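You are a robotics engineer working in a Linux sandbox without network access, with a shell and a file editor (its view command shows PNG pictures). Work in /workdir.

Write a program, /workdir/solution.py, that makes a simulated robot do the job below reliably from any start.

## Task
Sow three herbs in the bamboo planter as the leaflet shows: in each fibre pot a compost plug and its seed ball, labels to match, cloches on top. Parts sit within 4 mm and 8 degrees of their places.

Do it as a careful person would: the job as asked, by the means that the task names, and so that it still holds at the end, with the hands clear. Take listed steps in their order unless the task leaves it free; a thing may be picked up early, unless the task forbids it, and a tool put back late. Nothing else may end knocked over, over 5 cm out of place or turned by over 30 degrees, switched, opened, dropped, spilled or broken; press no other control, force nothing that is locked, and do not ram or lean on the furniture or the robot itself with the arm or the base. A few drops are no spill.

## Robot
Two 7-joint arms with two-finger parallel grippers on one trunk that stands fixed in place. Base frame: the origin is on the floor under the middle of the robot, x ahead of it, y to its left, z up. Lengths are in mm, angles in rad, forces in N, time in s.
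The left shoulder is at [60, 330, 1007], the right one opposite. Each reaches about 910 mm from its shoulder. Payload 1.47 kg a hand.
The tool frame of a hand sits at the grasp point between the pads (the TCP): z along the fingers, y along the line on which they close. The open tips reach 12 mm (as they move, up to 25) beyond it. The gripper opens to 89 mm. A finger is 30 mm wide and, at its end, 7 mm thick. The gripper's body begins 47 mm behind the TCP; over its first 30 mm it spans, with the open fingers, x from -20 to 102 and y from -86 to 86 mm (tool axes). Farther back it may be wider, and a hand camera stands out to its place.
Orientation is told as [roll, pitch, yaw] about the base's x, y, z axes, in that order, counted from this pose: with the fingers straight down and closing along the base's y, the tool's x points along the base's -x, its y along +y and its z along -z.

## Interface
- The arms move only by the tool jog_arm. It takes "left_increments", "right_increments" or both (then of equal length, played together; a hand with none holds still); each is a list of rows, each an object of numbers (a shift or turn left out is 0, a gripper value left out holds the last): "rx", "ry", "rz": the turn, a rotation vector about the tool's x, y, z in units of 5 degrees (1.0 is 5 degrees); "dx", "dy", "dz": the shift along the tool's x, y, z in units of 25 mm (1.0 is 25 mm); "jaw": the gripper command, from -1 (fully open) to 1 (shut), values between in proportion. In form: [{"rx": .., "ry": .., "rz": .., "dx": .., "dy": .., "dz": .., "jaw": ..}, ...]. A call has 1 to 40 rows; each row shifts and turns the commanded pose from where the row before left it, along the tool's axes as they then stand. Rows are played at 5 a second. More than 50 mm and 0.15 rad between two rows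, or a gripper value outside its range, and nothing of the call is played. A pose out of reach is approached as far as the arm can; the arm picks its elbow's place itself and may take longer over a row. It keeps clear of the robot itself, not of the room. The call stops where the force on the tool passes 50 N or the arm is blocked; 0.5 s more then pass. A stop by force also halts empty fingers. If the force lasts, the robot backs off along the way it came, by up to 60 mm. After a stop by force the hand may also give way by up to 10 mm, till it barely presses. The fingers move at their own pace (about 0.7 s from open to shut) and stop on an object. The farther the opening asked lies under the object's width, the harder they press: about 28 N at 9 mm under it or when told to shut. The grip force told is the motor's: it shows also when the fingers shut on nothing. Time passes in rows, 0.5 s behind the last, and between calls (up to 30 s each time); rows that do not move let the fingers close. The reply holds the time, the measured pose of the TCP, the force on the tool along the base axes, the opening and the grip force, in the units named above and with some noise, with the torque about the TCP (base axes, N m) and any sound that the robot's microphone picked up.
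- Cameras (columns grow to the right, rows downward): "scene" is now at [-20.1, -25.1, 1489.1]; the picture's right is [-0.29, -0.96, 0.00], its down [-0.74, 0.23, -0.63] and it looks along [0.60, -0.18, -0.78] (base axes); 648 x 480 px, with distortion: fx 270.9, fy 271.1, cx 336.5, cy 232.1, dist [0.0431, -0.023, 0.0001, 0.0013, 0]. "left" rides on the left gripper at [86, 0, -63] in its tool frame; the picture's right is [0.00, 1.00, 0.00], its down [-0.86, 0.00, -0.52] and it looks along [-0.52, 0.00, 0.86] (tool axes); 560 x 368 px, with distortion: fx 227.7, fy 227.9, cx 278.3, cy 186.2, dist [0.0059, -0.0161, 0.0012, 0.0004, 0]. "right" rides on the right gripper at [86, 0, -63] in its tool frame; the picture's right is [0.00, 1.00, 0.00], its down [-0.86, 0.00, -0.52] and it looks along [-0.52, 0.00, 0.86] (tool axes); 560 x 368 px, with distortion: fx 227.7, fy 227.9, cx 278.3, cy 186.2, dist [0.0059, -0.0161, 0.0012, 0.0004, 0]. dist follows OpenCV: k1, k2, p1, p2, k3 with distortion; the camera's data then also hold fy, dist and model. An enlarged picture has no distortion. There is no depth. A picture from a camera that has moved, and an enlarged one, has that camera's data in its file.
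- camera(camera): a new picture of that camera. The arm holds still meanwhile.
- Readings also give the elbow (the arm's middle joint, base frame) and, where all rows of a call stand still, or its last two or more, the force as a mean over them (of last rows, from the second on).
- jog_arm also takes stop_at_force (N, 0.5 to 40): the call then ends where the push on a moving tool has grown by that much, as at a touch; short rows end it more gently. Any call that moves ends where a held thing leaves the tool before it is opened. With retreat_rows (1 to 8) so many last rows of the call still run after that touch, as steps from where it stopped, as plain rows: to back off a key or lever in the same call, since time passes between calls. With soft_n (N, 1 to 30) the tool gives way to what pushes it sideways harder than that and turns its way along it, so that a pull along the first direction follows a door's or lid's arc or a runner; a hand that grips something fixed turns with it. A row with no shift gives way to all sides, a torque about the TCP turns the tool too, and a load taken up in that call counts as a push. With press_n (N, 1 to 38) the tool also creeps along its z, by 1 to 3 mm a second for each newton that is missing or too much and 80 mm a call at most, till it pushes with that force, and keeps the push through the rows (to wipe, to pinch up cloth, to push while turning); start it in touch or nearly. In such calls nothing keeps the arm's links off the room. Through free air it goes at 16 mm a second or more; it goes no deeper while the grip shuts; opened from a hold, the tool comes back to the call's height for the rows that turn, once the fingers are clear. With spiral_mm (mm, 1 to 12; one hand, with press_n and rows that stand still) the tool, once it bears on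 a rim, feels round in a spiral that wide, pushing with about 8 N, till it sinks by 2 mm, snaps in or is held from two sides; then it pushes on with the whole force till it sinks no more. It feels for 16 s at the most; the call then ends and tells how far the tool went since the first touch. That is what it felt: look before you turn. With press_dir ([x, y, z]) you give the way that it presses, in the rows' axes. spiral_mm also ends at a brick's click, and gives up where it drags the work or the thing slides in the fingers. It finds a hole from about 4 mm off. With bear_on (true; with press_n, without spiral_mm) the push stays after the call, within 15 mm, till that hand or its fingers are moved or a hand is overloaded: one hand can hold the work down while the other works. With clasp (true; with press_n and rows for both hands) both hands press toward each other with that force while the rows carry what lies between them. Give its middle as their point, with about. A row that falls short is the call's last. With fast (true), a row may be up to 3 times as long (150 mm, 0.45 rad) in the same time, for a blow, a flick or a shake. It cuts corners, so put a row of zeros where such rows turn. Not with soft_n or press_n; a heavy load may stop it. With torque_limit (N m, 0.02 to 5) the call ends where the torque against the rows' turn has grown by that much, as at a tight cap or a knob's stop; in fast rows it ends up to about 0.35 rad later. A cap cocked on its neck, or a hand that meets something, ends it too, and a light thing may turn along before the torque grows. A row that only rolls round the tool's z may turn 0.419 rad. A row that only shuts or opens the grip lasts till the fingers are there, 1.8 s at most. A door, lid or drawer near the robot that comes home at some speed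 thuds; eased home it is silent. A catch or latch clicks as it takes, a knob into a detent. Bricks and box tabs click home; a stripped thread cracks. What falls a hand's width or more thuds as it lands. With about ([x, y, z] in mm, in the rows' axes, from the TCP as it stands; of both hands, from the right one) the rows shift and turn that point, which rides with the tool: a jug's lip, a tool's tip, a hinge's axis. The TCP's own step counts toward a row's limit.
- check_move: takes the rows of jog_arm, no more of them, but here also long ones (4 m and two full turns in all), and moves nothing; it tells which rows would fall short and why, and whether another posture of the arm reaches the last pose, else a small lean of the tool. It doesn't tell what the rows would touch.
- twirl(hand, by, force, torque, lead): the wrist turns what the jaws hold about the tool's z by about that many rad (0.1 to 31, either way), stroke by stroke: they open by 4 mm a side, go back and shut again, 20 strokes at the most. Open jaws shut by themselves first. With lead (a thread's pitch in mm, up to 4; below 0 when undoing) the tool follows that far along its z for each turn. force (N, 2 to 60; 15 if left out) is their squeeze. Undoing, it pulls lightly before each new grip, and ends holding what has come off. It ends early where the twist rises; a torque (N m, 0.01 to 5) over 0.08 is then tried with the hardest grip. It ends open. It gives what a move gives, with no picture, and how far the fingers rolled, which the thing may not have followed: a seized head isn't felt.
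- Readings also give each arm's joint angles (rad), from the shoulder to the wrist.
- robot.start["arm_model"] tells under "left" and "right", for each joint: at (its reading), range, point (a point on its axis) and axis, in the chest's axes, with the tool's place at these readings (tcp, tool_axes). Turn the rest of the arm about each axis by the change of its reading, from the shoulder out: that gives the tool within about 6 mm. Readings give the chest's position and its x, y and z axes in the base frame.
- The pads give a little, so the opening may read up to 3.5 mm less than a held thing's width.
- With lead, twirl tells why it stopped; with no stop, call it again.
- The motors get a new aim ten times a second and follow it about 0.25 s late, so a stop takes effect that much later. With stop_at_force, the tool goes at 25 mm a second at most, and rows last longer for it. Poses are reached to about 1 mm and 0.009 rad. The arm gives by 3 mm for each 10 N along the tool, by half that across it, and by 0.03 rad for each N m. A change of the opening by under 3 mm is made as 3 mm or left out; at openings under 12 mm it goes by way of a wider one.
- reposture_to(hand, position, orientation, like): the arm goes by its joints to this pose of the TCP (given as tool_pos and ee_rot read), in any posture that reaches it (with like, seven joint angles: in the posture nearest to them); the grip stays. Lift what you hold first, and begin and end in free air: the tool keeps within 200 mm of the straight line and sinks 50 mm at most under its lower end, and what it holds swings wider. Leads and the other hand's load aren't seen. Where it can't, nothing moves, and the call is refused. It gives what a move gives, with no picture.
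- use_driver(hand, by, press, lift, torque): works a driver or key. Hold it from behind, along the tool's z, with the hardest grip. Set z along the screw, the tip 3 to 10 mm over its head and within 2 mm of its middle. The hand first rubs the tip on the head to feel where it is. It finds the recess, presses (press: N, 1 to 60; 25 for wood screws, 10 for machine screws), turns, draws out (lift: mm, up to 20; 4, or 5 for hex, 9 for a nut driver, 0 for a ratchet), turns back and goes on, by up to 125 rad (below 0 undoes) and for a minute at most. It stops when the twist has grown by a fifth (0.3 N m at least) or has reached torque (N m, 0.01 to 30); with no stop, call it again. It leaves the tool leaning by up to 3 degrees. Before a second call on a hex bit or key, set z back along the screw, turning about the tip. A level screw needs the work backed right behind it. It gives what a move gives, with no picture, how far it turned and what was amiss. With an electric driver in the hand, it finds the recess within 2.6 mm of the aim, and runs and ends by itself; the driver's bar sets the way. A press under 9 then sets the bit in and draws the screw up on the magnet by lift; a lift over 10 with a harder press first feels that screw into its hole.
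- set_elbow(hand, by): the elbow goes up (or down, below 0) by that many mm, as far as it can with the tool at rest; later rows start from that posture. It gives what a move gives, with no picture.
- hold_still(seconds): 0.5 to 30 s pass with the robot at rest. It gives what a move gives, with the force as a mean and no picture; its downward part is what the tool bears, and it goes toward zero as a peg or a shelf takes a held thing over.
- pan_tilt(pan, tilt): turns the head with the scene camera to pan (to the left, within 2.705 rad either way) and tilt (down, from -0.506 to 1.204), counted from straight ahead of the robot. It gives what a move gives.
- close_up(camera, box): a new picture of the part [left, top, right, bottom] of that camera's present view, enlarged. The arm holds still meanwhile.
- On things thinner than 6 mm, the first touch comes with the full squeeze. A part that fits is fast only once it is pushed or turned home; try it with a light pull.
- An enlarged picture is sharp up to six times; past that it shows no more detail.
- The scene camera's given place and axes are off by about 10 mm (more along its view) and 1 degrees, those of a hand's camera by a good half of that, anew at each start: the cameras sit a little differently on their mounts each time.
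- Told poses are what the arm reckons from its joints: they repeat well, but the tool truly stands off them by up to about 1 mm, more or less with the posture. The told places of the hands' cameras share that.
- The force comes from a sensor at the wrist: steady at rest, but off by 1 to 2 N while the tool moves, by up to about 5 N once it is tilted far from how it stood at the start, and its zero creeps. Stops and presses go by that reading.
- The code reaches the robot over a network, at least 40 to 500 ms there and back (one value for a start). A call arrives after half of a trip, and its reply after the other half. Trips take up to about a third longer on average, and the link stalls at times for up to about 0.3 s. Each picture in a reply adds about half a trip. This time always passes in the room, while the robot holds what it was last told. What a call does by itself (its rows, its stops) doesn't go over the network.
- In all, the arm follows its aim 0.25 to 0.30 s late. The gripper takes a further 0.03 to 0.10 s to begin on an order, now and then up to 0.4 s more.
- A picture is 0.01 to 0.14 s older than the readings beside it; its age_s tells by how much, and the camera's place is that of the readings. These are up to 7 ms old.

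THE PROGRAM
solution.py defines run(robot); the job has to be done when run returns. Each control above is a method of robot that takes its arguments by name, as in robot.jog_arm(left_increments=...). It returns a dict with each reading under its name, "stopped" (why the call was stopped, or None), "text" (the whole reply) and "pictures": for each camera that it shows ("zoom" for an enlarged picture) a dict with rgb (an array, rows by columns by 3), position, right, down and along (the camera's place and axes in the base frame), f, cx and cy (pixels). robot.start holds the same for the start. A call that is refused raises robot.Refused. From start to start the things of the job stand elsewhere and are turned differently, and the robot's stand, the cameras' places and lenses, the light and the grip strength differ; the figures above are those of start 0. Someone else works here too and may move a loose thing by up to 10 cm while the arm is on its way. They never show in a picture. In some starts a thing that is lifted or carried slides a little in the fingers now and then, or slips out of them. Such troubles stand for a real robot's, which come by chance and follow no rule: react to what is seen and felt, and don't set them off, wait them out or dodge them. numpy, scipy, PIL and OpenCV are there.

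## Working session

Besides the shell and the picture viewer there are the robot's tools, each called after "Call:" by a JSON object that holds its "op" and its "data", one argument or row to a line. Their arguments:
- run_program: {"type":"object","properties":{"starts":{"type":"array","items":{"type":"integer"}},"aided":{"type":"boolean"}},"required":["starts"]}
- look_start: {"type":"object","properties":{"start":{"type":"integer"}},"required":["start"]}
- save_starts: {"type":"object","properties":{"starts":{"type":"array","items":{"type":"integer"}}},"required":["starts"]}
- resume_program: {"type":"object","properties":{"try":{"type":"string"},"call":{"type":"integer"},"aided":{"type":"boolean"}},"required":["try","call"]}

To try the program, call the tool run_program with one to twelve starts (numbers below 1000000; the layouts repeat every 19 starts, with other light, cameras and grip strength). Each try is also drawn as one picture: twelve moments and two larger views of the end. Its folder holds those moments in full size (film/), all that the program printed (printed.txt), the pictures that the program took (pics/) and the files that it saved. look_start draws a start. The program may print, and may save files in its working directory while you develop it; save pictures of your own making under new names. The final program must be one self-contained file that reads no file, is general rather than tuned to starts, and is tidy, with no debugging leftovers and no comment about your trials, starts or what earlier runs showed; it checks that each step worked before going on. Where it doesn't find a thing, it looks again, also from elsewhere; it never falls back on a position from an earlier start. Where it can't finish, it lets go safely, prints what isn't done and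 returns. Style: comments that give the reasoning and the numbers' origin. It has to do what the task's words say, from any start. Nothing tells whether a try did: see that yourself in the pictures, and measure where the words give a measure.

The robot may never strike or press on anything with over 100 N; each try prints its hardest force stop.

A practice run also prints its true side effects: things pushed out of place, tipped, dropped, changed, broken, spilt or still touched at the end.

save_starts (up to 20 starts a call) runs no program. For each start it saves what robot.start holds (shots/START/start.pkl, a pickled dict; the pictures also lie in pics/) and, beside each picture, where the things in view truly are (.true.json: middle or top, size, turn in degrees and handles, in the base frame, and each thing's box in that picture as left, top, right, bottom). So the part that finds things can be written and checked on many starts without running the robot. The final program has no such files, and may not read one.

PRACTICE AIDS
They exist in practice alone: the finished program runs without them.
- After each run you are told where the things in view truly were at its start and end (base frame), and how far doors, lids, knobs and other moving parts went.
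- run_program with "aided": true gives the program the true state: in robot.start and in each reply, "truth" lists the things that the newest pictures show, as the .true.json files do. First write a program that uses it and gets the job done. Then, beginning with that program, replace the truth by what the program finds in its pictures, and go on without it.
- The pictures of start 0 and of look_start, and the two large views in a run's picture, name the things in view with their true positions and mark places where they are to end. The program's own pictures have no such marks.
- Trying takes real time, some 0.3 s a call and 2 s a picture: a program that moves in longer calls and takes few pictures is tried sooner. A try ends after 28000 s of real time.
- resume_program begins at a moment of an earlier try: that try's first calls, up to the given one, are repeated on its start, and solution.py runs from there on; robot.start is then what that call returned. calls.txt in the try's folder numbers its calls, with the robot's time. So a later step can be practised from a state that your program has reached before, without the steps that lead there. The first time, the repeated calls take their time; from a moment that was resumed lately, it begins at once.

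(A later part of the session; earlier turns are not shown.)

Call:
{"op": "run_program", "data": {
  "starts": [1,4,5,7,8,9,10,11,12,13,14,15],
  "aided": true
}}

```text
start 1: the program ran to its end; ended at 438 s after 238 calls; force stops 0; side effects: none; picture: runs/023_start1/film.png
truly, at the start (base frame, mm): bamboo planter middle [675.0, -230.0, 757.0], turned -47.0 degrees; fibre pot middle [362.0, -131.0, 769.0], turned -35.0 degrees; compost plug middle [315.0, -64.0, 761.0], turned -23.0 degrees; red seed ball middle [555.0, -277.0, 761.0], turned -31.0 degrees; red basil label middle [649.0, -365.0, 794.0], turned -45.0 degrees; clear cloche middle [747.0, -478.0, 780.0], turned -50.0 degrees; fibre pot middle [450.0, -68.0, 769.0], turned -31.0 degrees; compost plug middle [389.0, -17.0, 761.0], turned -42.0 degrees; yellow seed ball middle [470.0, -225.0, 761.0], turned -31.0 degrees; yellow dill label middle [684.0, -401.0, 794.0], turned -45.0 degrees; clear cloche middle [818.0, -401.0, 780.0], turned -51.0 degrees; fibre pot middle [550.0, -27.0, 769.0], turned -31.0 degrees; compost plug middle [479.0, 78.0, 761.0], turned -43.0 degrees; blue seed ball middle [512.0, -251.0, 761.0], turned -31.0 degrees; blue parsley label middle [614.0, -330.0, 794.0], turned -45.0 degrees; clear cloche middle [842.0, -550.0, 780.0], turned -50.0 degrees
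truly, at the end (base frame, mm): bamboo planter middle [675.0, -230.0, 757.0], turned -47.0 degrees; fibre pot middle [606.0, -174.0, 777.0], turned -33.0 degrees; compost plug middle [605.0, -176.0, 772.0], turned -24.0 degrees; red seed ball middle [605.0, -176.0, 791.0], turned -1.0 degrees; red basil label middle [649.0, -134.0, 794.0], turned -47.0 degrees; clear cloche middle [667.0, -238.0, 814.0], turned -65.0 degrees; fibre pot middle [667.0, -237.0, 777.0], turned -31.0 degrees; compost plug middle [731.0, -302.0, 772.0], turned -34.0 degrees; yellow seed ball middle [667.0, -238.0, 791.0], turned -32.0 degrees; yellow dill label middle [710.0, -198.0, 794.0], turned -47.0 degrees; clear cloche middle [608.0, -172.0, 814.0], turned -66.0 degrees; fibre pot middle [728.0, -302.0, 777.0], turned -30.0 degrees; compost plug middle [666.0, -239.0, 772.0], turned -42.0 degrees; blue seed ball middle [729.0, -302.0, 791.0], turned -31.0 degrees; blue parsley label middle [768.0, -263.0, 794.0], turned -46.0 degrees; clear cloche middle [727.0, -302.0, 814.0], turned -80.0 degrees
Not done: the compost plug at station 1 sits 4.7 mm off its place.

start 4: the program ran to its end; ended at 402 s after 230 calls; force stops 0; side effects: none; picture: runs/023_start4/film.png
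truly, at the start (base frame, mm): bamboo planter middle [662.0, -196.0, 757.0], turned -45.0 degrees; fibre pot middle [392.0, -155.0, 769.0], turned -44.0 degrees; compost plug middle [321.0, -102.0, 761.0], turned -60.0 degrees; red seed ball middle [542.0, -341.0, 761.0], turned -47.0 degrees; red basil label middle [646.0, -406.0, 794.0], turned -64.0 degrees; clear cloche middle [766.0, -523.0, 780.0], turned -59.0 degrees; fibre pot middle [452.0, -85.0, 769.0], turned -40.0 degrees; compost plug middle [369.0, -44.0, 761.0], turned -66.0 degrees; yellow seed ball middle [474.0, -267.0, 761.0], turned -47.0 degrees; yellow dill label middle [668.0, -451.0, 794.0], turned -64.0 degrees; clear cloche middle [822.0, -352.0, 780.0], turned -57.0 degrees; fibre pot middle [558.0, 35.0, 769.0], turned -52.0 degrees; compost plug middle [464.0, 52.0, 761.0], turned -30.0 degrees; blue seed ball middle [508.0, -304.0, 761.0], turned -47.0 degrees; blue parsley label middle [624.0, -361.0, 794.0], turned -64.0 degrees; clear cloche middle [855.0, -473.0, 780.0], turned -42.0 degrees
truly, at the end (base frame, mm): bamboo planter middle [662.0, -196.0, 757.0], turned -45.0 degrees; fibre pot middle [592.0, -143.0, 777.0], turned -43.0 degrees; compost plug middle [591.0, -145.0, 772.0], turned -60.0 degrees; red seed ball middle [592.0, -144.0, 791.0], turned -47.0 degrees; red basil label middle [631.0, -102.0, 794.0], turned -45.0 degrees; clear cloche middle [718.0, -265.0, 814.0], turned -57.0 degrees; fibre pot middle [719.0, -265.0, 777.0], turned -9.0 degrees; compost plug middle [654.0, -205.0, 772.0], turned -63.0 degrees; yellow seed ball middle [655.0, -205.0, 791.0], turned -47.0 degrees; yellow dill label middle [695.0, -163.0, 794.0], turned -45.0 degrees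; clear cloche middle [591.0, -143.0, 814.0], turned -87.0 degrees; fibre pot middle [655.0, -205.0, 777.0], turned -52.0 degrees; compost plug middle [721.0, -263.0, 772.0], turned -31.0 degrees; blue seed ball middle [720.0, -264.0, 791.0], turned -47.0 degrees; blue parsley label middle [758.0, -226.0, 794.0], turned -45.0 degrees; clear cloche middle [654.0, -205.0, 814.0], turned -72.0 degrees
Not done: the compost plug at station 3 sits 4.3 mm off its place.

start 5: the program ran to its end; ended at 13 s after 10 calls; force stops 0; side effects: none; picture: runs/023_start5/film.png
truly, at the start (base frame, mm): bamboo planter middle [661.0, -236.0, 757.0], turned -56.0 degrees; fibre pot middle [401.0, -163.0, 769.0], turned -74.0 degrees; compost plug middle [332.0, -100.0, 761.0], turned -69.0 degrees; red seed ball middle [523.0, -323.0, 761.0], turned -45.0 degrees; red basil label middle [626.0, -393.0, 794.0], turned -48.0 degrees; clear cloche middle [746.0, -492.0, 780.0], turned -47.0 degrees; fibre pot middle [492.0, -119.0, 769.0], turned -37.0 degrees; compost plug middle [376.0, -37.0, 761.0], turned -45.0 degrees; yellow seed ball middle [452.0, -252.0, 761.0], turned -45.0 degrees; yellow dill label middle [659.0, -430.0, 794.0], turned -48.0 degrees; clear cloche middle [855.0, -355.0, 780.0], turned -39.0 degrees; fibre pot middle [604.0, 12.0, 769.0], turned -55.0 degrees; compost plug middle [519.0, 75.0, 761.0], turned -23.0 degrees; blue seed ball middle [487.0, -287.0, 761.0], turned -45.0 degrees; blue parsley label middle [592.0, -356.0, 794.0], turned -48.0 degrees; clear cloche middle [837.0, -564.0, 780.0], turned -51.0 degrees
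truly, at the end (base frame, mm): bamboo planter middle [661.0, -236.0, 757.0], turned -56.0 degrees; fibre pot middle [401.0, -163.0, 769.0], turned -74.0 degrees; compost plug middle [332.0, -100.0, 761.0], turned -69.0 degrees; red seed ball middle [523.0, -323.0, 761.0], turned -45.0 degrees; red basil label middle [626.0, -393.0, 794.0], turned -48.0 degrees; clear cloche middle [746.0, -492.0, 780.0], turned -47.0 degrees; fibre pot middle [492.0, -119.0, 769.0], turned -37.0 degrees; compost plug middle [376.0, -37.0, 761.0], turned -45.0 degrees; yellow seed ball middle [452.0, -252.0, 761.0], turned -45.0 degrees; yellow dill label middle [659.0, -430.0, 794.0], turned -48.0 degrees; clear cloche middle [855.0, -355.0, 780.0], turned -39.0 degrees; fibre pot middle [604.0, 12.0, 769.0], turned -55.0 degrees; compost plug middle [519.0, 75.0, 761.0], turned -23.0 degrees; blue seed ball middle [487.0, -287.0, 761.0], turned -45.0 degrees; blue parsley label middle [592.0, -356.0, 794.0], turned -48.0 degrees; clear cloche middle [837.0, -564.0, 780.0], turned -51.0 degrees
Giving up: there is no free way
Not done: the fibre pot at station 1.
Not done: the fibre pot at station 2.
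Not done: the fibre pot at station 3.
Not done: the compost plug at station 1.
Not done: the compost plug at station 2.
Not done: the compost plug at station 3.
Not done: the seed ball at station 1.
Not done: the seed ball at station 2.
Not done: the seed ball at station 3.
Not done: the label at station 1.
Not done: the label at station 2.
Not done: the label at station 3.
Not done: the cloche at station 1.
Not done: the cloche at station 2.
Not done: the cloche at station 3.

start 7: the program ran to its end; ended at 11 s after 10 calls; force stops 0; side effects: none; picture: runs/023_start7/film.png
truly, at the start (base frame, mm): bamboo planter middle [644.0, -226.0, 757.0], turned -54.0 degrees; fibre pot middle [411.0, -162.0, 769.0], turned -41.0 degrees; compost plug middle [332.0, -113.0, 761.0], turned -20.0 degrees; red seed ball middle [539.0, -293.0, 761.0], turned -43.0 degrees; red basil label middle [605.0, -399.0, 794.0], turned -46.0 degrees; clear cloche middle [742.0, -472.0, 780.0], turned -35.0 degrees; fibre pot middle [481.0, -109.0, 769.0], turned -42.0 degrees; compost plug middle [381.0, -53.0, 761.0], turned -30.0 degrees; yellow seed ball middle [466.0, -225.0, 761.0], turned -43.0 degrees; yellow dill label middle [640.0, -434.0, 794.0], turned -46.0 degrees; clear cloche middle [827.0, -337.0, 780.0], turned -58.0 degrees; fibre pot middle [604.0, 24.0, 769.0], turned -69.0 degrees; compost plug middle [452.0, 44.0, 761.0], turned -31.0 degrees; blue seed ball middle [503.0, -259.0, 761.0], turned -43.0 degrees; blue parsley label middle [570.0, -363.0, 794.0], turned -46.0 degrees; clear cloche middle [863.0, -513.0, 780.0], turned -23.0 degrees
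truly, at the end (base frame, mm): bamboo planter middle [644.0, -226.0, 757.0], turned -54.0 degrees; fibre pot middle [411.0, -162.0, 769.0], turned -41.0 degrees; compost plug middle [332.0, -113.0, 761.0], turned -20.0 degrees; red seed ball middle [539.0, -293.0, 761.0], turned -43.0 degrees; red basil label middle [605.0, -399.0, 794.0], turned -46.0 degrees; clear cloche middle [742.0, -472.0, 780.0], turned -35.0 degrees; fibre pot middle [481.0, -109.0, 769.0], turned -42.0 degrees; compost plug middle [381.0, -53.0, 761.0], turned -30.0 degrees; yellow seed ball middle [466.0, -225.0, 761.0], turned -43.0 degrees; yellow dill label middle [640.0, -434.0, 794.0], turned -46.0 degrees; clear cloche middle [827.0, -337.0, 780.0], turned -58.0 degrees; fibre pot middle [604.0, 24.0, 769.0], turned -69.0 degrees; compost plug middle [452.0, 44.0, 761.0], turned -31.0 degrees; blue seed ball middle [503.0, -259.0, 761.0], turned -43.0 degrees; blue parsley label middle [570.0, -363.0, 794.0], turned -46.0 degrees; clear cloche middle [863.0, -513.0, 780.0], turned -23.0 degrees
Giving up: there is no free way
Not done: the fibre pot at station 1.
Not done: the fibre pot at station 2.
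Not done: the fibre pot at station 3.
Not done: the compost plug at station 1.
Not done: the compost plug at station 2.
Not done: the compost plug at station 3.
Not done: the seed ball at station 1.
Not done: the seed ball at station 2.
Not done: the seed ball at station 3.
Not done: the label at station 1.
Not done: the label at station 2.
Not done: the label at station 3.
Not done: the cloche at station 1.
Not done: the cloche at station 2.
Not done: the cloche at station 3.

start 8: the program ran to its end; ended at 398 s after 249 calls; force stops 0; side effects: none; picture: runs/023_start8/film.png
truly, at the start (base frame, mm): bamboo planter middle [659.0, -216.0, 757.0], turned -43.0 degrees; fibre pot middle [388.0, -172.0, 769.0], turned -46.0 degrees; compost plug middle [347.0, -93.0, 761.0], turned -31.0 degrees; red seed ball middle [552.0, -273.0, 761.0], turned -42.0 degrees; red basil label middle [654.0, -378.0, 794.0], turned -42.0 degrees; clear cloche middle [751.0, -473.0, 780.0], turned -46.0 degrees; fibre pot middle [492.0, -104.0, 769.0], turned -38.0 degrees; compost plug middle [401.0, -52.0, 761.0], turned -40.0 degrees; yellow seed ball middle [478.0, -207.0, 761.0], turned -42.0 degrees; yellow dill label middle [691.0, -411.0, 794.0], turned -42.0 degrees; clear cloche middle [883.0, -345.0, 780.0], turned -69.0 degrees; fibre pot middle [539.0, -25.0, 769.0], turned -60.0 degrees; compost plug middle [466.0, 55.0, 761.0], turned -60.0 degrees; blue seed ball middle [515.0, -240.0, 761.0], turned -42.0 degrees; blue parsley label middle [617.0, -344.0, 794.0], turned -42.0 degrees; clear cloche middle [849.0, -520.0, 780.0], turned -31.0 degrees
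truly, at the end (base frame, mm): bamboo planter middle [659.0, -216.0, 757.0], turned -43.0 degrees; fibre pot middle [588.0, -164.0, 777.0], turned -46.0 degrees; compost plug middle [651.0, -224.0, 772.0], turned -29.0 degrees; red seed ball middle [588.0, -164.0, 791.0], turned -72.0 degrees; red basil label middle [626.0, -121.0, 794.0], turned -43.0 degrees; clear cloche middle [652.0, -222.0, 814.0], turned -46.0 degrees; fibre pot middle [716.0, -284.0, 777.0], turned -23.0 degrees; compost plug middle [715.0, -284.0, 772.0], turned -90.0 degrees; yellow seed ball middle [652.0, -224.0, 791.0], turned -42.0 degrees; yellow dill label middle [691.0, -182.0, 794.0], turned -43.0 degrees; clear cloche middle [587.0, -162.0, 814.0], turned -99.0 degrees; fibre pot middle [651.0, -224.0, 777.0], turned -60.0 degrees; compost plug middle [589.0, -164.0, 772.0], turned -59.0 degrees; blue seed ball middle [716.0, -284.0, 791.0], turned -87.0 degrees; blue parsley label middle [756.0, -242.0, 794.0], turned -43.0 degrees; clear cloche middle [714.0, -284.0, 814.0], turned -60.0 degrees

start 9: the program ran to its end; ended at 11 s after 10 calls; force stops 0; side effects: none; picture: runs/023_start9/film.png
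truly, at the start (base frame, mm): bamboo planter middle [664.0, -217.0, 757.0], turned -67.0 degrees; fibre pot middle [385.0, -145.0, 769.0], turned -38.0 degrees; compost plug middle [327.0, -76.0, 761.0], turned -36.0 degrees; red seed ball middle [525.0, -286.0, 761.0], turned -47.0 degrees; red basil label middle [604.0, -395.0, 794.0], turned -45.0 degrees; clear cloche middle [733.0, -472.0, 780.0], turned -45.0 degrees; fibre pot middle [498.0, -103.0, 769.0], turned -45.0 degrees; compost plug middle [382.0, -27.0, 761.0], turned -54.0 degrees; yellow seed ball middle [457.0, -213.0, 761.0], turned -47.0 degrees; yellow dill label middle [639.0, -430.0, 794.0], turned -45.0 degrees; clear cloche middle [829.0, -396.0, 780.0], turned -47.0 degrees; fibre pot middle [605.0, 23.0, 769.0], turned -51.0 degrees; compost plug middle [432.0, 36.0, 761.0], turned -54.0 degrees; blue seed ball middle [491.0, -249.0, 761.0], turned -47.0 degrees; blue parsley label middle [569.0, -359.0, 794.0], turned -45.0 degrees; clear cloche middle [817.0, -536.0, 780.0], turned -37.0 degrees
truly, at the end (base frame, mm): bamboo planter middle [664.0, -217.0, 757.0], turned -67.0 degrees; fibre pot middle [385.0, -145.0, 769.0], turned -38.0 degrees; compost plug middle [327.0, -76.0, 761.0], turned -36.0 degrees; red seed ball middle [525.0, -286.0, 761.0], turned -47.0 degrees; red basil label middle [604.0, -395.0, 794.0], turned -45.0 degrees; clear cloche middle [733.0, -472.0, 780.0], turned -45.0 degrees; fibre pot middle [498.0, -103.0, 769.0], turned -45.0 degrees; compost plug middle [382.0, -27.0, 761.0], turned -54.0 degrees; yellow seed ball middle [457.0, -213.0, 761.0], turned -47.0 degrees; yellow dill label middle [639.0, -430.0, 794.0], turned -45.0 degrees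; clear cloche middle [829.0, -396.0, 780.0], turned -47.0 degrees; fibre pot middle [605.0, 23.0, 769.0], turned -51.0 degrees; compost plug middle [432.0, 36.0, 761.0], turned -54.0 degrees; blue seed ball middle [491.0, -249.0, 761.0], turned -47.0 degrees; blue parsley label middle [569.0, -359.0, 794.0], turned -45.0 degrees; clear cloche middle [817.0, -536.0, 780.0], turned -37.0 degrees
Giving up: there is no free way
Not done: the fibre pot at station 1.
Not done: the fibre pot at station 2.
Not done: the fibre pot at station 3.
Not done: the compost plug at station 1.
Not done: the compost plug at station 2.
Not done: the compost plug at station 3.
Not done: the seed ball at station 1.
Not done: the seed ball at station 2.
Not done: the seed ball at station 3.
Not done: the label at station 1.
Not done: the label at station 2.
Not done: the label at station 3.
Not done: the cloche at station 1.
Not done: the cloche at station 2.
Not done: the cloche at station 3.

start 10: the program ran to its end; ended at 431 s after 242 calls; force stops 0; side effects: none; picture: runs/023_start10/film.png
truly, at the start (base frame, mm): bamboo planter middle [670.0, -227.0, 757.0], turned -50.0 degrees; fibre pot middle [415.0, -174.0, 769.0], turned -55.0 degrees; compost plug middle [300.0, -90.0, 761.0], turned -59.0 degrees; red seed ball middle [547.0, -307.0, 761.0], turned -44.0 degrees; red basil label middle [637.0, -409.0, 794.0], turned -53.0 degrees; clear cloche middle [759.0, -525.0, 780.0], turned -56.0 degrees; fibre pot middle [489.0, -102.0, 769.0], turned -54.0 degrees; compost plug middle [372.0, -40.0, 761.0], turned -29.0 degrees; yellow seed ball middle [475.0, -237.0, 761.0], turned -44.0 degrees; yellow dill label middle [667.0, -449.0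, 794.0], turned -53.0 degrees; clear cloche middle [848.0, -341.0, 780.0], turned -53.0 degrees; fibre pot middle [556.0, -9.0, 769.0], turned -28.0 degrees; compost plug middle [461.0, 73.0, 761.0], turned -20.0 degrees; blue seed ball middle [511.0, -272.0, 761.0], turned -44.0 degrees; blue parsley label middle [607.0, -369.0, 794.0], turned -53.0 degrees; clear cloche middle [872.0, -472.0, 780.0], turned -40.0 degrees
truly, at the end (base frame, mm): bamboo planter middle [670.0, -227.0, 757.0], turned -50.0 degrees; fibre pot middle [604.0, -168.0, 777.0], turned -57.0 degrees; compost plug middle [603.0, -170.0, 772.0], turned -62.0 degrees; red seed ball middle [604.0, -170.0, 791.0], turned -14.0 degrees; red basil label middle [649.0, -131.0, 794.0], turned -49.0 degrees; clear cloche middle [662.0, -233.0, 814.0], turned -57.0 degrees; fibre pot middle [721.0, -301.0, 777.0], turned -55.0 degrees; compost plug middle [720.0, -303.0, 772.0], turned -33.0 degrees; yellow seed ball middle [663.0, -234.0, 791.0], turned -44.0 degrees; yellow dill label middle [705.0, -198.0, 794.0], turned -50.0 degrees; clear cloche middle [605.0, -168.0, 814.0], turned -83.0 degrees; fibre pot middle [661.0, -233.0, 777.0], turned -29.0 degrees; compost plug middle [662.0, -233.0, 772.0], turned -22.0 degrees; blue seed ball middle [720.0, -303.0, 791.0], turned -44.0 degrees; blue parsley label middle [764.0, -264.0, 794.0], turned -50.0 degrees; clear cloche middle [719.0, -301.0, 814.0], turned -70.0 degrees

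start 11: the program ran to its end; ended at 462 s after 244 calls; force stops 0; side effects: none; picture: runs/023_start11/film.png
truly, at the start (base frame, mm): bamboo planter middle [650.0, -212.0, 757.0], turned -49.0 degrees; fibre pot middle [417.0, -152.0, 769.0], turned -44.0 degrees; compost plug middle [360.0, 12.0, 761.0], turned -50.0 degrees; red seed ball middle [550.0, -283.0, 761.0], turned -49.0 degrees; red basil label middle [614.0, -384.0, 794.0], turned -45.0 degrees; clear cloche middle [742.0, -451.0, 780.0], turned -40.0 degrees; fibre pot middle [482.0, -105.0, 769.0], turned -45.0 degrees; compost plug middle [384.0, -65.0, 761.0], turned -51.0 degrees; yellow seed ball middle [484.0, -207.0, 761.0], turned -49.0 degrees; yellow dill label middle [649.0, -419.0, 794.0], turned -45.0 degrees; clear cloche middle [833.0, -375.0, 780.0], turned -32.0 degrees; fibre pot middle [543.0, -30.0, 769.0], turned -50.0 degrees; compost plug middle [451.0, 71.0, 761.0], turned -30.0 degrees; blue seed ball middle [517.0, -245.0, 761.0], turned -49.0 degrees; blue parsley label middle [578.0, -349.0, 794.0], turned -45.0 degrees; clear cloche middle [887.0, -526.0, 780.0], turned -57.0 degrees
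truly, at the end (base frame, mm): bamboo planter middle [650.0, -212.0, 757.0], turned -49.0 degrees; fibre pot middle [584.0, -152.0, 777.0], turned -43.0 degrees; compost plug middle [585.0, -152.0, 772.0], turned -51.0 degrees; red seed ball middle [585.0, -153.0, 791.0], turned -65.0 degrees; red basil label middle [627.0, -115.0, 794.0], turned -49.0 degrees; clear cloche middle [642.0, -219.0, 814.0], turned -39.0 degrees; fibre pot middle [701.0, -287.0, 777.0], turned -90.0 degrees; compost plug middle [700.0, -287.0, 772.0], turned -53.0 degrees; yellow seed ball middle [642.0, -219.0, 791.0], turned -49.0 degrees; yellow dill label middle [685.0, -182.0, 794.0], turned -49.0 degrees; clear cloche middle [584.0, -152.0, 814.0], turned -47.0 degrees; fibre pot middle [642.0, -219.0, 777.0], turned -51.0 degrees; compost plug middle [643.0, -219.0, 772.0], turned -30.0 degrees; blue seed ball middle [700.0, -286.0, 791.0], turned -64.0 degrees; blue parsley label middle [744.0, -248.0, 794.0], turned -49.0 degrees; clear cloche middle [700.0, -286.0, 814.0], turned -87.0 degrees

start 12: the program ran to its end; ended at 188 s after 104 calls; force stops 0; side effects: none; picture: runs/023_start12/film.png
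truly, at the start (base frame, mm): bamboo planter middle [644.0, -249.0, 757.0], turned -41.0 degrees; fibre pot middle [400.0, -137.0, 769.0], turned -49.0 degrees; compost plug middle [295.0, -88.0, 761.0], turned -31.0 degrees; red seed ball middle [525.0, -323.0, 761.0], turned -48.0 degrees; red basil label middle [632.0, -412.0, 794.0], turned -34.0 degrees; clear cloche middle [739.0, -503.0, 780.0], turned -41.0 degrees; fibre pot middle [482.0, -105.0, 769.0], turned -45.0 degrees; compost plug middle [360.0, -45.0, 761.0], turned -33.0 degrees; yellow seed ball middle [459.0, -248.0, 761.0], turned -48.0 degrees; yellow dill label middle [674.0, -440.0, 794.0], turned -34.0 degrees; clear cloche middle [831.0, -384.0, 780.0], turned -44.0 degrees; fibre pot middle [621.0, -14.0, 769.0], turned -32.0 degrees; compost plug middle [457.0, 19.0, 761.0], turned -32.0 degrees; blue seed ball middle [492.0, -285.0, 761.0], turned -48.0 degrees; blue parsley label middle [590.0, -385.0, 794.0], turned -34.0 degrees; clear cloche middle [836.0, -546.0, 780.0], turned -49.0 degrees
truly, at the end (base frame, mm): bamboo planter middle [644.0, -249.0, 757.0], turned -41.0 degrees; fibre pot middle [570.0, -199.0, 777.0], turned -49.0 degrees; compost plug middle [638.0, -258.0, 772.0], turned -27.0 degrees; red seed ball middle [525.0, -323.0, 761.0], turned -48.0 degrees; red basil label middle [632.0, -412.0, 794.0], turned -34.0 degrees; clear cloche middle [739.0, -503.0, 780.0], turned -41.0 degrees; fibre pot middle [703.0, -315.0, 777.0], turned -60.0 degrees; compost plug middle [704.0, -314.0, 772.0], turned -27.0 degrees; yellow seed ball middle [459.0, -248.0, 761.0], turned -48.0 degrees; yellow dill label middle [674.0, -440.0, 794.0], turned -34.0 degrees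; clear cloche middle [831.0, -384.0, 780.0], turned -44.0 degrees; fibre pot middle [637.0, -257.0, 777.0], turned -17.0 degrees; compost plug middle [489.0, 75.0, 759.0], turned -29.0 degrees; blue seed ball middle [492.0, -285.0, 761.0], turned -48.0 degrees; blue parsley label middle [590.0, -385.0, 794.0], turned -34.0 degrees; clear cloche middle [836.0, -546.0, 780.0], turned -49.0 degrees
Station 3: the compost plug slipped out of the fingers.
The hand finds no compost plug that it can get at.
The hand finds no compost plug that it can get at.
Not done: the compost plug at station 1.
Not done: the seed ball at station 1.
Not done: the seed ball at station 2.
Not done: the seed ball at station 3.
Not done: the label at station 1.
Not done: the label at station 2.
Not done: the label at station 3.
Not done: the cloche at station 1.
Not done: the cloche at station 2.
Not done: the cloche at station 3.

start 13: the program ran to its end; ended at 413 s after 247 calls; force stops 0; side effects: none; picture: runs/023_start13/film.png
truly, at the start (base frame, mm): bamboo planter middle [691.0, -211.0, 757.0], turned -46.0 degrees; fibre pot middle [396.0, -176.0, 769.0], turned -44.0 degrees; compost plug middle [342.0, -106.0, 761.0], turned -73.0 degrees; red seed ball middle [553.0, -280.0, 761.0], turned -45.0 degrees; red basil label middle [653.0, -349.0, 794.0], turned -29.0 degrees; clear cloche middle [734.0, -481.0, 780.0], turned -36.0 degrees; fibre pot middle [476.0, -104.0, 769.0], turned -55.0 degrees; compost plug middle [392.0, -47.0, 761.0], turned -49.0 degrees; yellow seed ball middle [482.0, -210.0, 761.0], turned -45.0 degrees; yellow dill label middle [697.0, -373.0, 794.0], turned -29.0 degrees; clear cloche middle [813.0, -389.0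, 780.0], turned -62.0 degrees; fibre pot middle [539.0, -27.0, 769.0], turned -69.0 degrees; compost plug middle [415.0, 36.0, 761.0], turned -33.0 degrees; blue seed ball middle [518.0, -245.0, 761.0], turned -45.0 degrees; blue parsley label middle [609.0, -325.0, 794.0], turned -29.0 degrees; clear cloche middle [908.0, -480.0, 780.0], turned -59.0 degrees
truly, at the end (base frame, mm): bamboo planter middle [691.0, -211.0, 757.0], turned -46.0 degrees; fibre pot middle [622.0, -156.0, 777.0], turned -44.0 degrees; compost plug middle [684.0, -220.0, 772.0], turned -71.0 degrees; red seed ball middle [623.0, -156.0, 791.0], turned -14.0 degrees; red basil label middle [664.0, -116.0, 794.0], turned -46.0 degrees; clear cloche middle [683.0, -218.0, 814.0], turned -36.0 degrees; fibre pot middle [744.0, -283.0, 777.0], turned -55.0 degrees; compost plug middle [742.0, -284.0, 772.0], turned -51.0 degrees; yellow seed ball middle [684.0, -219.0, 791.0], turned -44.0 degrees; yellow dill label middle [724.0, -180.0, 795.0], turned -46.0 degrees; clear cloche middle [622.0, -154.0, 814.0], turned -77.0 degrees; fibre pot middle [683.0, -218.0, 777.0], turned -68.0 degrees; compost plug middle [623.0, -156.0, 772.0], turned -28.0 degrees; blue seed ball middle [742.0, -284.0, 791.0], turned -30.0 degrees; blue parsley label middle [786.0, -243.0, 794.0], turned -46.0 degrees; clear cloche middle [744.0, -280.0, 814.0], turned -86.0 degrees

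start 14: the program ran to its end; ended at 468 s after 275 calls; force stops 0; side effects: none; picture: runs/023_start14/film.png
truly, at the start (base frame, mm): bamboo planter middle [674.0, -219.0, 757.0], turned -29.0 degrees; fibre pot middle [417.0, -172.0, 769.0], turned -26.0 degrees; compost plug middle [321.0, -36.0, 761.0], turned -45.0 degrees; red seed ball middle [542.0, -309.0, 761.0], turned -39.0 degrees; red basil label middle [651.0, -395.0, 794.0], turned -42.0 degrees; clear cloche middle [748.0, -528.0, 780.0], turned -47.0 degrees; fibre pot middle [475.0, -86.0, 769.0], turned -42.0 degrees; compost plug middle [398.0, -57.0, 761.0], turned -59.0 degrees; yellow seed ball middle [464.0, -246.0, 761.0], turned -39.0 degrees; yellow dill label middle [688.0, -428.0, 794.0], turned -42.0 degrees; clear cloche middle [876.0, -348.0, 780.0], turned -37.0 degrees; fibre pot middle [580.0, -15.0, 769.0], turned -23.0 degrees; compost plug middle [440.0, 43.0, 761.0], turned -62.0 degrees; blue seed ball middle [503.0, -278.0, 761.0], turned -39.0 degrees; blue parsley label middle [614.0, -361.0, 794.0], turned -42.0 degrees; clear cloche middle [889.0, -485.0, 780.0], turned -30.0 degrees
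truly, at the end (base frame, mm): bamboo planter middle [674.0, -219.0, 757.0], turned -29.0 degrees; fibre pot middle [594.0, -185.0, 777.0], turned -26.0 degrees; compost plug middle [593.0, -185.0, 772.0], turned -45.0 degrees; red seed ball middle [593.0, -184.0, 791.0], turned -69.0 degrees; red basil label middle [621.0, -136.0, 794.0], turned -29.0 degrees; clear cloche middle [668.0, -228.0, 814.0], turned -47.0 degrees; fibre pot middle [669.0, -229.0, 777.0], turned -43.0 degrees; compost plug middle [746.0, -271.0, 772.0], turned -59.0 degrees; yellow seed ball middle [670.0, -228.0, 791.0], turned -39.0 degrees; yellow dill label middle [696.0, -180.0, 794.0], turned -29.0 degrees; clear cloche middle [591.0, -184.0, 814.0], turned -47.0 degrees; fibre pot middle [746.0, -271.0, 777.0], turned -22.0 degrees; compost plug middle [670.0, -228.0, 772.0], turned -63.0 degrees; blue seed ball middle [746.0, -271.0, 791.0], turned -39.0 degrees; blue parsley label middle [774.0, -221.0, 794.0], turned -29.0 degrees; clear cloche middle [746.0, -271.0, 814.0], turned -45.0 degrees
Station 1: the cloche slipped out of the fingers.

start 15: the program ran to its end; ended at 420 s after 238 calls; force stops 0; side effects: none; picture: runs/023_start15/film.png
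truly, at the start (base frame, mm): bamboo planter middle [666.0, -225.0, 757.0], turned -50.0 degrees; fibre pot middle [402.0, -151.0, 769.0], turned -19.0 degrees; compost plug middle [323.0, -93.0, 761.0], turned -37.0 degrees; red seed ball middle [532.0, -315.0, 761.0], turned -42.0 degrees; red basil label middle [647.0, -368.0, 794.0], turned -47.0 degrees; clear cloche middle [760.0, -516.0, 780.0], turned -30.0 degrees; fibre pot middle [485.0, -105.0, 769.0], turned -43.0 degrees; compost plug middle [398.0, -39.0, 761.0], turned -51.0 degrees; yellow seed ball middle [458.0, -249.0, 761.0], turned -42.0 degrees; yellow dill label middle [681.0, -405.0, 794.0], turned -47.0 degrees; clear cloche middle [847.0, -342.0, 780.0], turned -54.0 degrees; fibre pot middle [536.0, -9.0, 769.0], turned -54.0 degrees; compost plug middle [504.0, 77.0, 761.0], turned -22.0 degrees; blue seed ball middle [495.0, -282.0, 761.0], turned -42.0 degrees; blue parsley label middle [613.0, -332.0, 794.0], turned -47.0 degrees; clear cloche middle [908.0, -457.0, 780.0], turned -56.0 degrees
truly, at the end (base frame, mm): bamboo planter middle [666.0, -225.0, 757.0], turned -50.0 degrees; fibre pot middle [601.0, -164.0, 777.0], turned -20.0 degrees; compost plug middle [601.0, -164.0, 772.0], turned -35.0 degrees; red seed ball middle [601.0, -165.0, 791.0], turned -42.0 degrees; red basil label middle [643.0, -130.0, 794.0], turned -50.0 degrees; clear cloche middle [657.0, -230.0, 814.0], turned -31.0 degrees; fibre pot middle [714.0, -299.0, 777.0], turned -59.0 degrees; compost plug middle [715.0, -300.0, 772.0], turned -52.0 degrees; yellow seed ball middle [659.0, -232.0, 791.0], turned -42.0 degrees; yellow dill label middle [701.0, -195.0, 795.0], turned -49.0 degrees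; clear cloche middle [600.0, -164.0, 814.0], turned -84.0 degrees; fibre pot middle [658.0, -232.0, 777.0], turned -54.0 degrees; compost plug middle [657.0, -233.0, 772.0], turned -24.0 degrees; blue seed ball middle [715.0, -299.0, 791.0], turned -42.0 degrees; blue parsley label middle [759.0, -261.0, 794.0], turned -50.0 degrees; clear cloche middle [716.0, -298.0, 814.0], turned -86.0 degrees
```

```bash
cd /workdir; ls runs/023_start1 | grep -v pkl; cat runs/023_start5/log.txt | cut -c1-250; for s in 1 4 8 10 11 13 14 15; do echo == $s; grep -E "PRINT|INSPECT|STRAY" runs/023_start$s/log.txt | cut -c1-200; done
```

```text
calls.txt
film
film.png
log.txt
pics
printed.txt
solution.py
[10 13s] PRINT Giving up: there is no free way
[10 13s] PRINT Not done: the fibre pot at station 1.
[10 13s] PRINT Not done: the fibre pot at station 2.
[10 13s] PRINT Not done: the fibre pot at station 3.
[10 13s] PRINT Not done: the compost plug at station 1.
[10 13s] PRINT Not done: the compost plug at station 2.
[10 13s] PRINT Not done: the compost plug at station 3.
[10 13s] PRINT Not done: the seed ball at station 1.
[10 13s] PRINT Not done: the seed ball at station 2.
[10 13s] PRINT Not done: the seed ball at station 3.
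[10 13s] PRINT Not done: the label at station 1.
[10 13s] PRINT Not done: the label at station 2.
[10 13s] PRINT Not done: the label at station 3.
[10 13s] PRINT Not done: the cloche at station 1.
[10 13s] PRINT Not done: the cloche at station 2.
[10 13s] PRINT Not done: the cloche at station 3.
[10 13s] END cpu 5.284373677
== 1
[30 77s] INSPECT fibre pot 2 0.58 [0.11 0.57] 0.7
[43 101s] INSPECT fibre pot 1 0.86 [-0.82  0.28] 0.7
[56 124s] INSPECT fibre pot 0 1.37 [ 0.91 -1.02] 0.6
[72 152s] INSPECT compost plug 2 2.86 [1.43 2.47] 0.8
[87 179s] INSPECT compost plug 1 2.16 [ 0.09 -2.16] 0.7
[100 203s] INSPECT compost plug 0 4.71 [ 0.8  -4.64] 0.8
[113 225s] INSPECT blue seed ball 2 1.03 [0.16 1.02] 0.0
[126 247s] INSPECT yellow seed ball 1 0.81 [-0.71 -0.38] 0.0
[138 268s] INSPECT red seed ball 0 3.54 [-0.48 -3.51] 0.0
[155 296s] INSPECT red label 0 0.03 [-0.02 -0.01] 1.4
[172 324s] INSPECT yellow label 1 1.66 [0.22 1.64] 2.9
[194 359s] INSPECT blue label 2 0.39 [-0.37 -0.13] 0.2
[209 384s] INSPECT cloche 0 0.42 [0.21 0.36] 0.1
[222 408s] INSPECT cloche 1 0.44 [ 0.02 -0.44] 0.9
[237 434s] INSPECT cloche 2 0.92 [ 0.74 -0.54] 0.2
[238 438s] PRINT Not done: the compost plug at station 1 sits 4.7 mm off its place.
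== 4
[30 72s] INSPECT fibre pot 2 0.29 [0.06 0.29] 0.6
[45 96s] INSPECT fibre pot 1 0.91 [ 0.91 -0.02] 0.4
[58 118s] INSPECT fibre pot 0 1.22 [ 1.05 -0.61] 0.4
[74 142s] INSPECT compost plug 2 4.29 [0.23 4.28] 0.6
[89 167s] INSPECT compost plug 1 0.48 [-0.24 -0.42] 0.8
[105 192s] INSPECT compost plug 0 2.94 [ 0.4  -2.91] 0.6
[117 211s] INSPECT blue seed ball 2 2.76 [-0.09  2.76] 0.0
[129 230s] INSPECT yellow seed ball 1 0.35 [-0.33 -0.12] 0.0
[141 250s] INSPECT red seed ball 0 1.66 [-0.02 -1.66] 0.0
[158 278s] INSPECT red label 0 0.29 [-0.17 -0.24] 1.6
[175 306s] INSPECT yellow label 1 1.63 [0.35 1.6 ] 2.6
[190 330s] INSPECT blue label 2 0.17 [0.14 0.1 ] 0.5
[203 352s] INSPECT cloche 0 1.12 [ 0.74 -0.84] 0.4
[216 376s] INSPECT cloche 1 1.13 [ 0.92 -0.66] 0.5
[229 399s] INSPECT cloche 2 0.7 [0.38 0.59] 1.1
[230 402s] PRINT Not done: the compost plug at station 3 sits 4.3 mm off its place.
== 8
[31 68s] INSPECT fibre pot 2 0.47 [0.25 0.4 ] 0.4
[46 90s] INSPECT fibre pot 1 0.54 [0.15 0.52] 0.3
[60 112s] INSPECT fibre pot 0 1.0 [ 0.99 -0.16] 0.3
[74 133s] INSPECT compost plug 2 0.68 [-0.64 -0.23] 0.8
[88 156s] INSPECT compost plug 1 0.45 [-0.24 -0.39] 0.9
[103 178s] INSPECT compost plug 0 0.87 [0.82 0.28] 0.8
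[117 198s] INSPECT blue seed ball 2 1.0 [-1.   -0.01] 0.0
[129 216s] INSPECT yellow seed ball 1 0.83 [-0.4   0.73] 0.0
[141 234s] INSPECT red seed ball 0 0.95 [-0.79 -0.52] 0.0
[159 262s] INSPECT red label 0 0.42 [0.13 0.4 ] 1.3
[176 286s] INSPECT yellow label 1 0.64 [0.44 0.47] 1.5
[194 312s] INSPECT blue label 2 1.13 [0.36 1.07] 1.8
[209 336s] INSPECT cloche 0 0.85 [-0.19  0.83] 0.7
[228 365s] INSPECT cloche 1 1.49 [-0.68  1.33] 0.3
[248 395s] INSPECT cloche 2 0.73 [-0.63 -0.36] 0.6
== 10
[30 76s] INSPECT fibre pot 2 1.09 [0.45 1.  ] 0.4
[46 102s] INSPECT fibre pot 1 2.47 [-2.43  0.44] 0.6
[60 125s] INSPECT fibre pot 0 0.18 [-0.06 -0.17] 0.4
[74 150s] INSPECT compost plug 2 0.92 [ 0.52 -0.76] 0.4
[88 176s] INSPECT compost plug 1 1.47 [-1.47  0.1 ] 0.4
[102 200s] INSPECT compost plug 0 3.49 [ 0.14 -3.48] 0.6
[117 223s] INSPECT blue seed ball 2 0.92 [ 0.57 -0.73] 0.0
[129 243s] INSPECT yellow seed ball 1 1.14 [-1.13  0.19] 0.0
[141 262s] INSPECT red seed ball 0 1.97 [-0.1  -1.97] 0.0
[160 292s] INSPECT red label 0 0.37 [0.35 0.11] 0.5
[177 321s] INSPECT yellow label 1 0.65 [ 0.62 -0.18] 1.0
[199 354s] INSPECT blue label 2 1.48 [-0.03  1.48] 3.1
[212 378s] INSPECT cloche 0 1.09 [ 0.95 -0.53] 0.4
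[225 402s] INSPECT cloche 1 0.51 [-0.37  0.35] 0.2
[241 428s] INSPECT cloche 2 0.49 [ 0.41 -0.26] 0.3
== 11
[33 80s] INSPECT fibre pot 2 1.91 [ 1.87 -0.36] 0.4
[48 107s] INSPECT fibre pot 1 0.21 [-0.17  0.11] 0.1
[61 130s] INSPECT fibre pot 0 0.4 [-0.2   0.35] 0.3
[74 154s] INSPECT compost plug 2 1.15 [ 0.63 -0.96] 1.0
[89 182s] INSPECT compost plug 1 0.21 [-0.12  0.17] 0.9
[105 211s] INSPECT compost plug 0 0.78 [-0.69  0.36] 1.0
[117 232s] INSPECT blue seed ball 2 0.37 [0.1  0.36] 0.0
[131 256s] INSPECT yellow seed ball 1 1.36 [-1.34 -0.19] 0.0
[143 277s] INSPECT red seed ball 0 0.63 [-0.61 -0.14] 0.0
[158 305s] INSPECT red label 0 0.23 [ 0.05 -0.23] 1.2
[178 340s] INSPECT yellow label 1 0.56 [ 0.22 -0.51] 1.9
[196 370s] INSPECT blue label 2 1.04 [-0.47  0.93] 1.0
[214 403s] INSPECT cloche 0 0.14 [0.01 0.14] 0.3
[227 428s] INSPECT cloche 1 0.67 [0.41 0.53] 1.0
[243 458s] INSPECT cloche 2 0.85 [ 0.74 -0.42] 0.5
== 13
[32 74s] INSPECT fibre pot 2 0.79 [ 0.78 -0.12] 0.4
[48 100s] INSPECT fibre pot 1 0.23 [0.23 0.02] 0.4
[64 124s] INSPECT fibre pot 0 0.79 [ 0.39 -0.69] 0.5
[80 150s] INSPECT compost plug 2 3.35 [-0.53 -3.31] 0.7
[95 174s] INSPECT compost plug 1 1.02 [ 0.9  -0.49] 0.6
[111 200s] INSPECT compost plug 0 0.71 [0.67 0.23] 0.6
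[123 219s] INSPECT blue seed ball 2 2.33 [-1.   -2.11] 0.0
[135 238s] INSPECT yellow seed ball 1 0.76 [-0.08  0.76] 0.0
[149 259s] INSPECT red seed ball 0 0.26 [-0.26  0.04] 0.0
[165 284s] INSPECT red label 0 0.54 [0.13 0.52] 0.6
[184 312s] INSPECT yellow label 1 0.15 [-0.13  0.07] 1.5
[202 338s] INSPECT blue label 2 0.56 [ 0.27 -0.49] 0.4
[215 360s] INSPECT cloche 0 0.97 [-0.1   0.97] 0.5
[231 385s] INSPECT cloche 1 0.84 [0.1  0.83] 0.6
[246 409s] INSPECT cloche 2 1.16 [-0.59  1.  ] 0.9
== 14
[33 78s] INSPECT fibre pot 2 1.04 [0.92 0.47] 0.4
[50 105s] INSPECT fibre pot 1 0.88 [ 0.79 -0.39] 0.3
[66 129s] INSPECT fibre pot 0 2.41 [2.26 0.86] 0.4
[82 154s] INSPECT compost plug 2 0.52 [-0.52  0.02] 0.9
[99 182s] INSPECT compost plug 1 0.07 [0.01 0.07] 0.9
[113 205s] INSPECT compost plug 0 0.9 [0.58 0.69] 0.9
[127 227s] INSPECT blue seed ball 2 0.37 [-0.32  0.18] 0.0
[140 248s] INSPECT yellow seed ball 1 1.08 [0.7  0.82] 0.0
[153 268s] INSPECT red seed ball 0 1.21 [-0.83  0.88] 0.0
[173 299s] INSPECT red label 0 0.41 [0.38 0.15] 0.8
[189 326s] INSPECT yellow label 1 1.96 [ 0.49 -1.9 ] 3.4
[211 358s] INSPECT blue label 2 0.34 [-0.29 -0.17] 0.4
[221 373s] PRINT Station 1: the cloche slipped out of the fingers.
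[228 385s] STRAY True cloche [ 861.77 -348.01  737.08] 0 None | est-true [ 1.77  0.99 -2.92] tilt 0
[241 411s] INSPECT cloche 0 1.28 [-0.74  1.04] 0.4
[258 438s] INSPECT cloche 1 0.77 [-0.72  0.28] 1.2
[274 465s] INSPECT cloche 2 0.58 [0.07 0.57] 0.3
== 15
[29 70s] INSPECT fibre pot 2 0.56 [-0.2  -0.53] 0.2
[44 95s] INSPECT fibre pot 1 0.62 [0.55 0.29] 0.3
[60 120s] INSPECT fibre pot 0 1.13 [-0.53  1.  ] 0.3
[73 143s] INSPECT compost plug 2 0.79 [ 0.78 -0.13] 0.7
[86 167s] INSPECT compost plug 1 0.76 [ 0.5  -0.58] 0.6
[100 190s] INSPECT compost plug 0 1.12 [-0.71  0.87] 0.4
[114 213s] INSPECT blue seed ball 2 0.72 [-0.29  0.66] 0.0
[127 235s] INSPECT yellow seed ball 1 1.04 [-0.31  0.99] 0.0
[139 254s] INSPECT red seed ball 0 1.57 [-1.3   0.88] 0.0
[158 285s] INSPECT red label 0 1.89 [ 0.28 -1.87] 3.0
[176 313s] INSPECT yellow label 1 0.75 [0.34 0.67] 1.4
[193 341s] INSPECT blue label 2 1.53 [0.55 1.42] 2.1
[205 363s] INSPECT cloche 0 0.84 [-0.09  0.83] 0.4
[220 388s] INSPECT cloche 1 0.97 [-0.26  0.93] 0.3
[237 416s] INSPECT cloche 2 1.28 [0.64 1.11] 0.5
```

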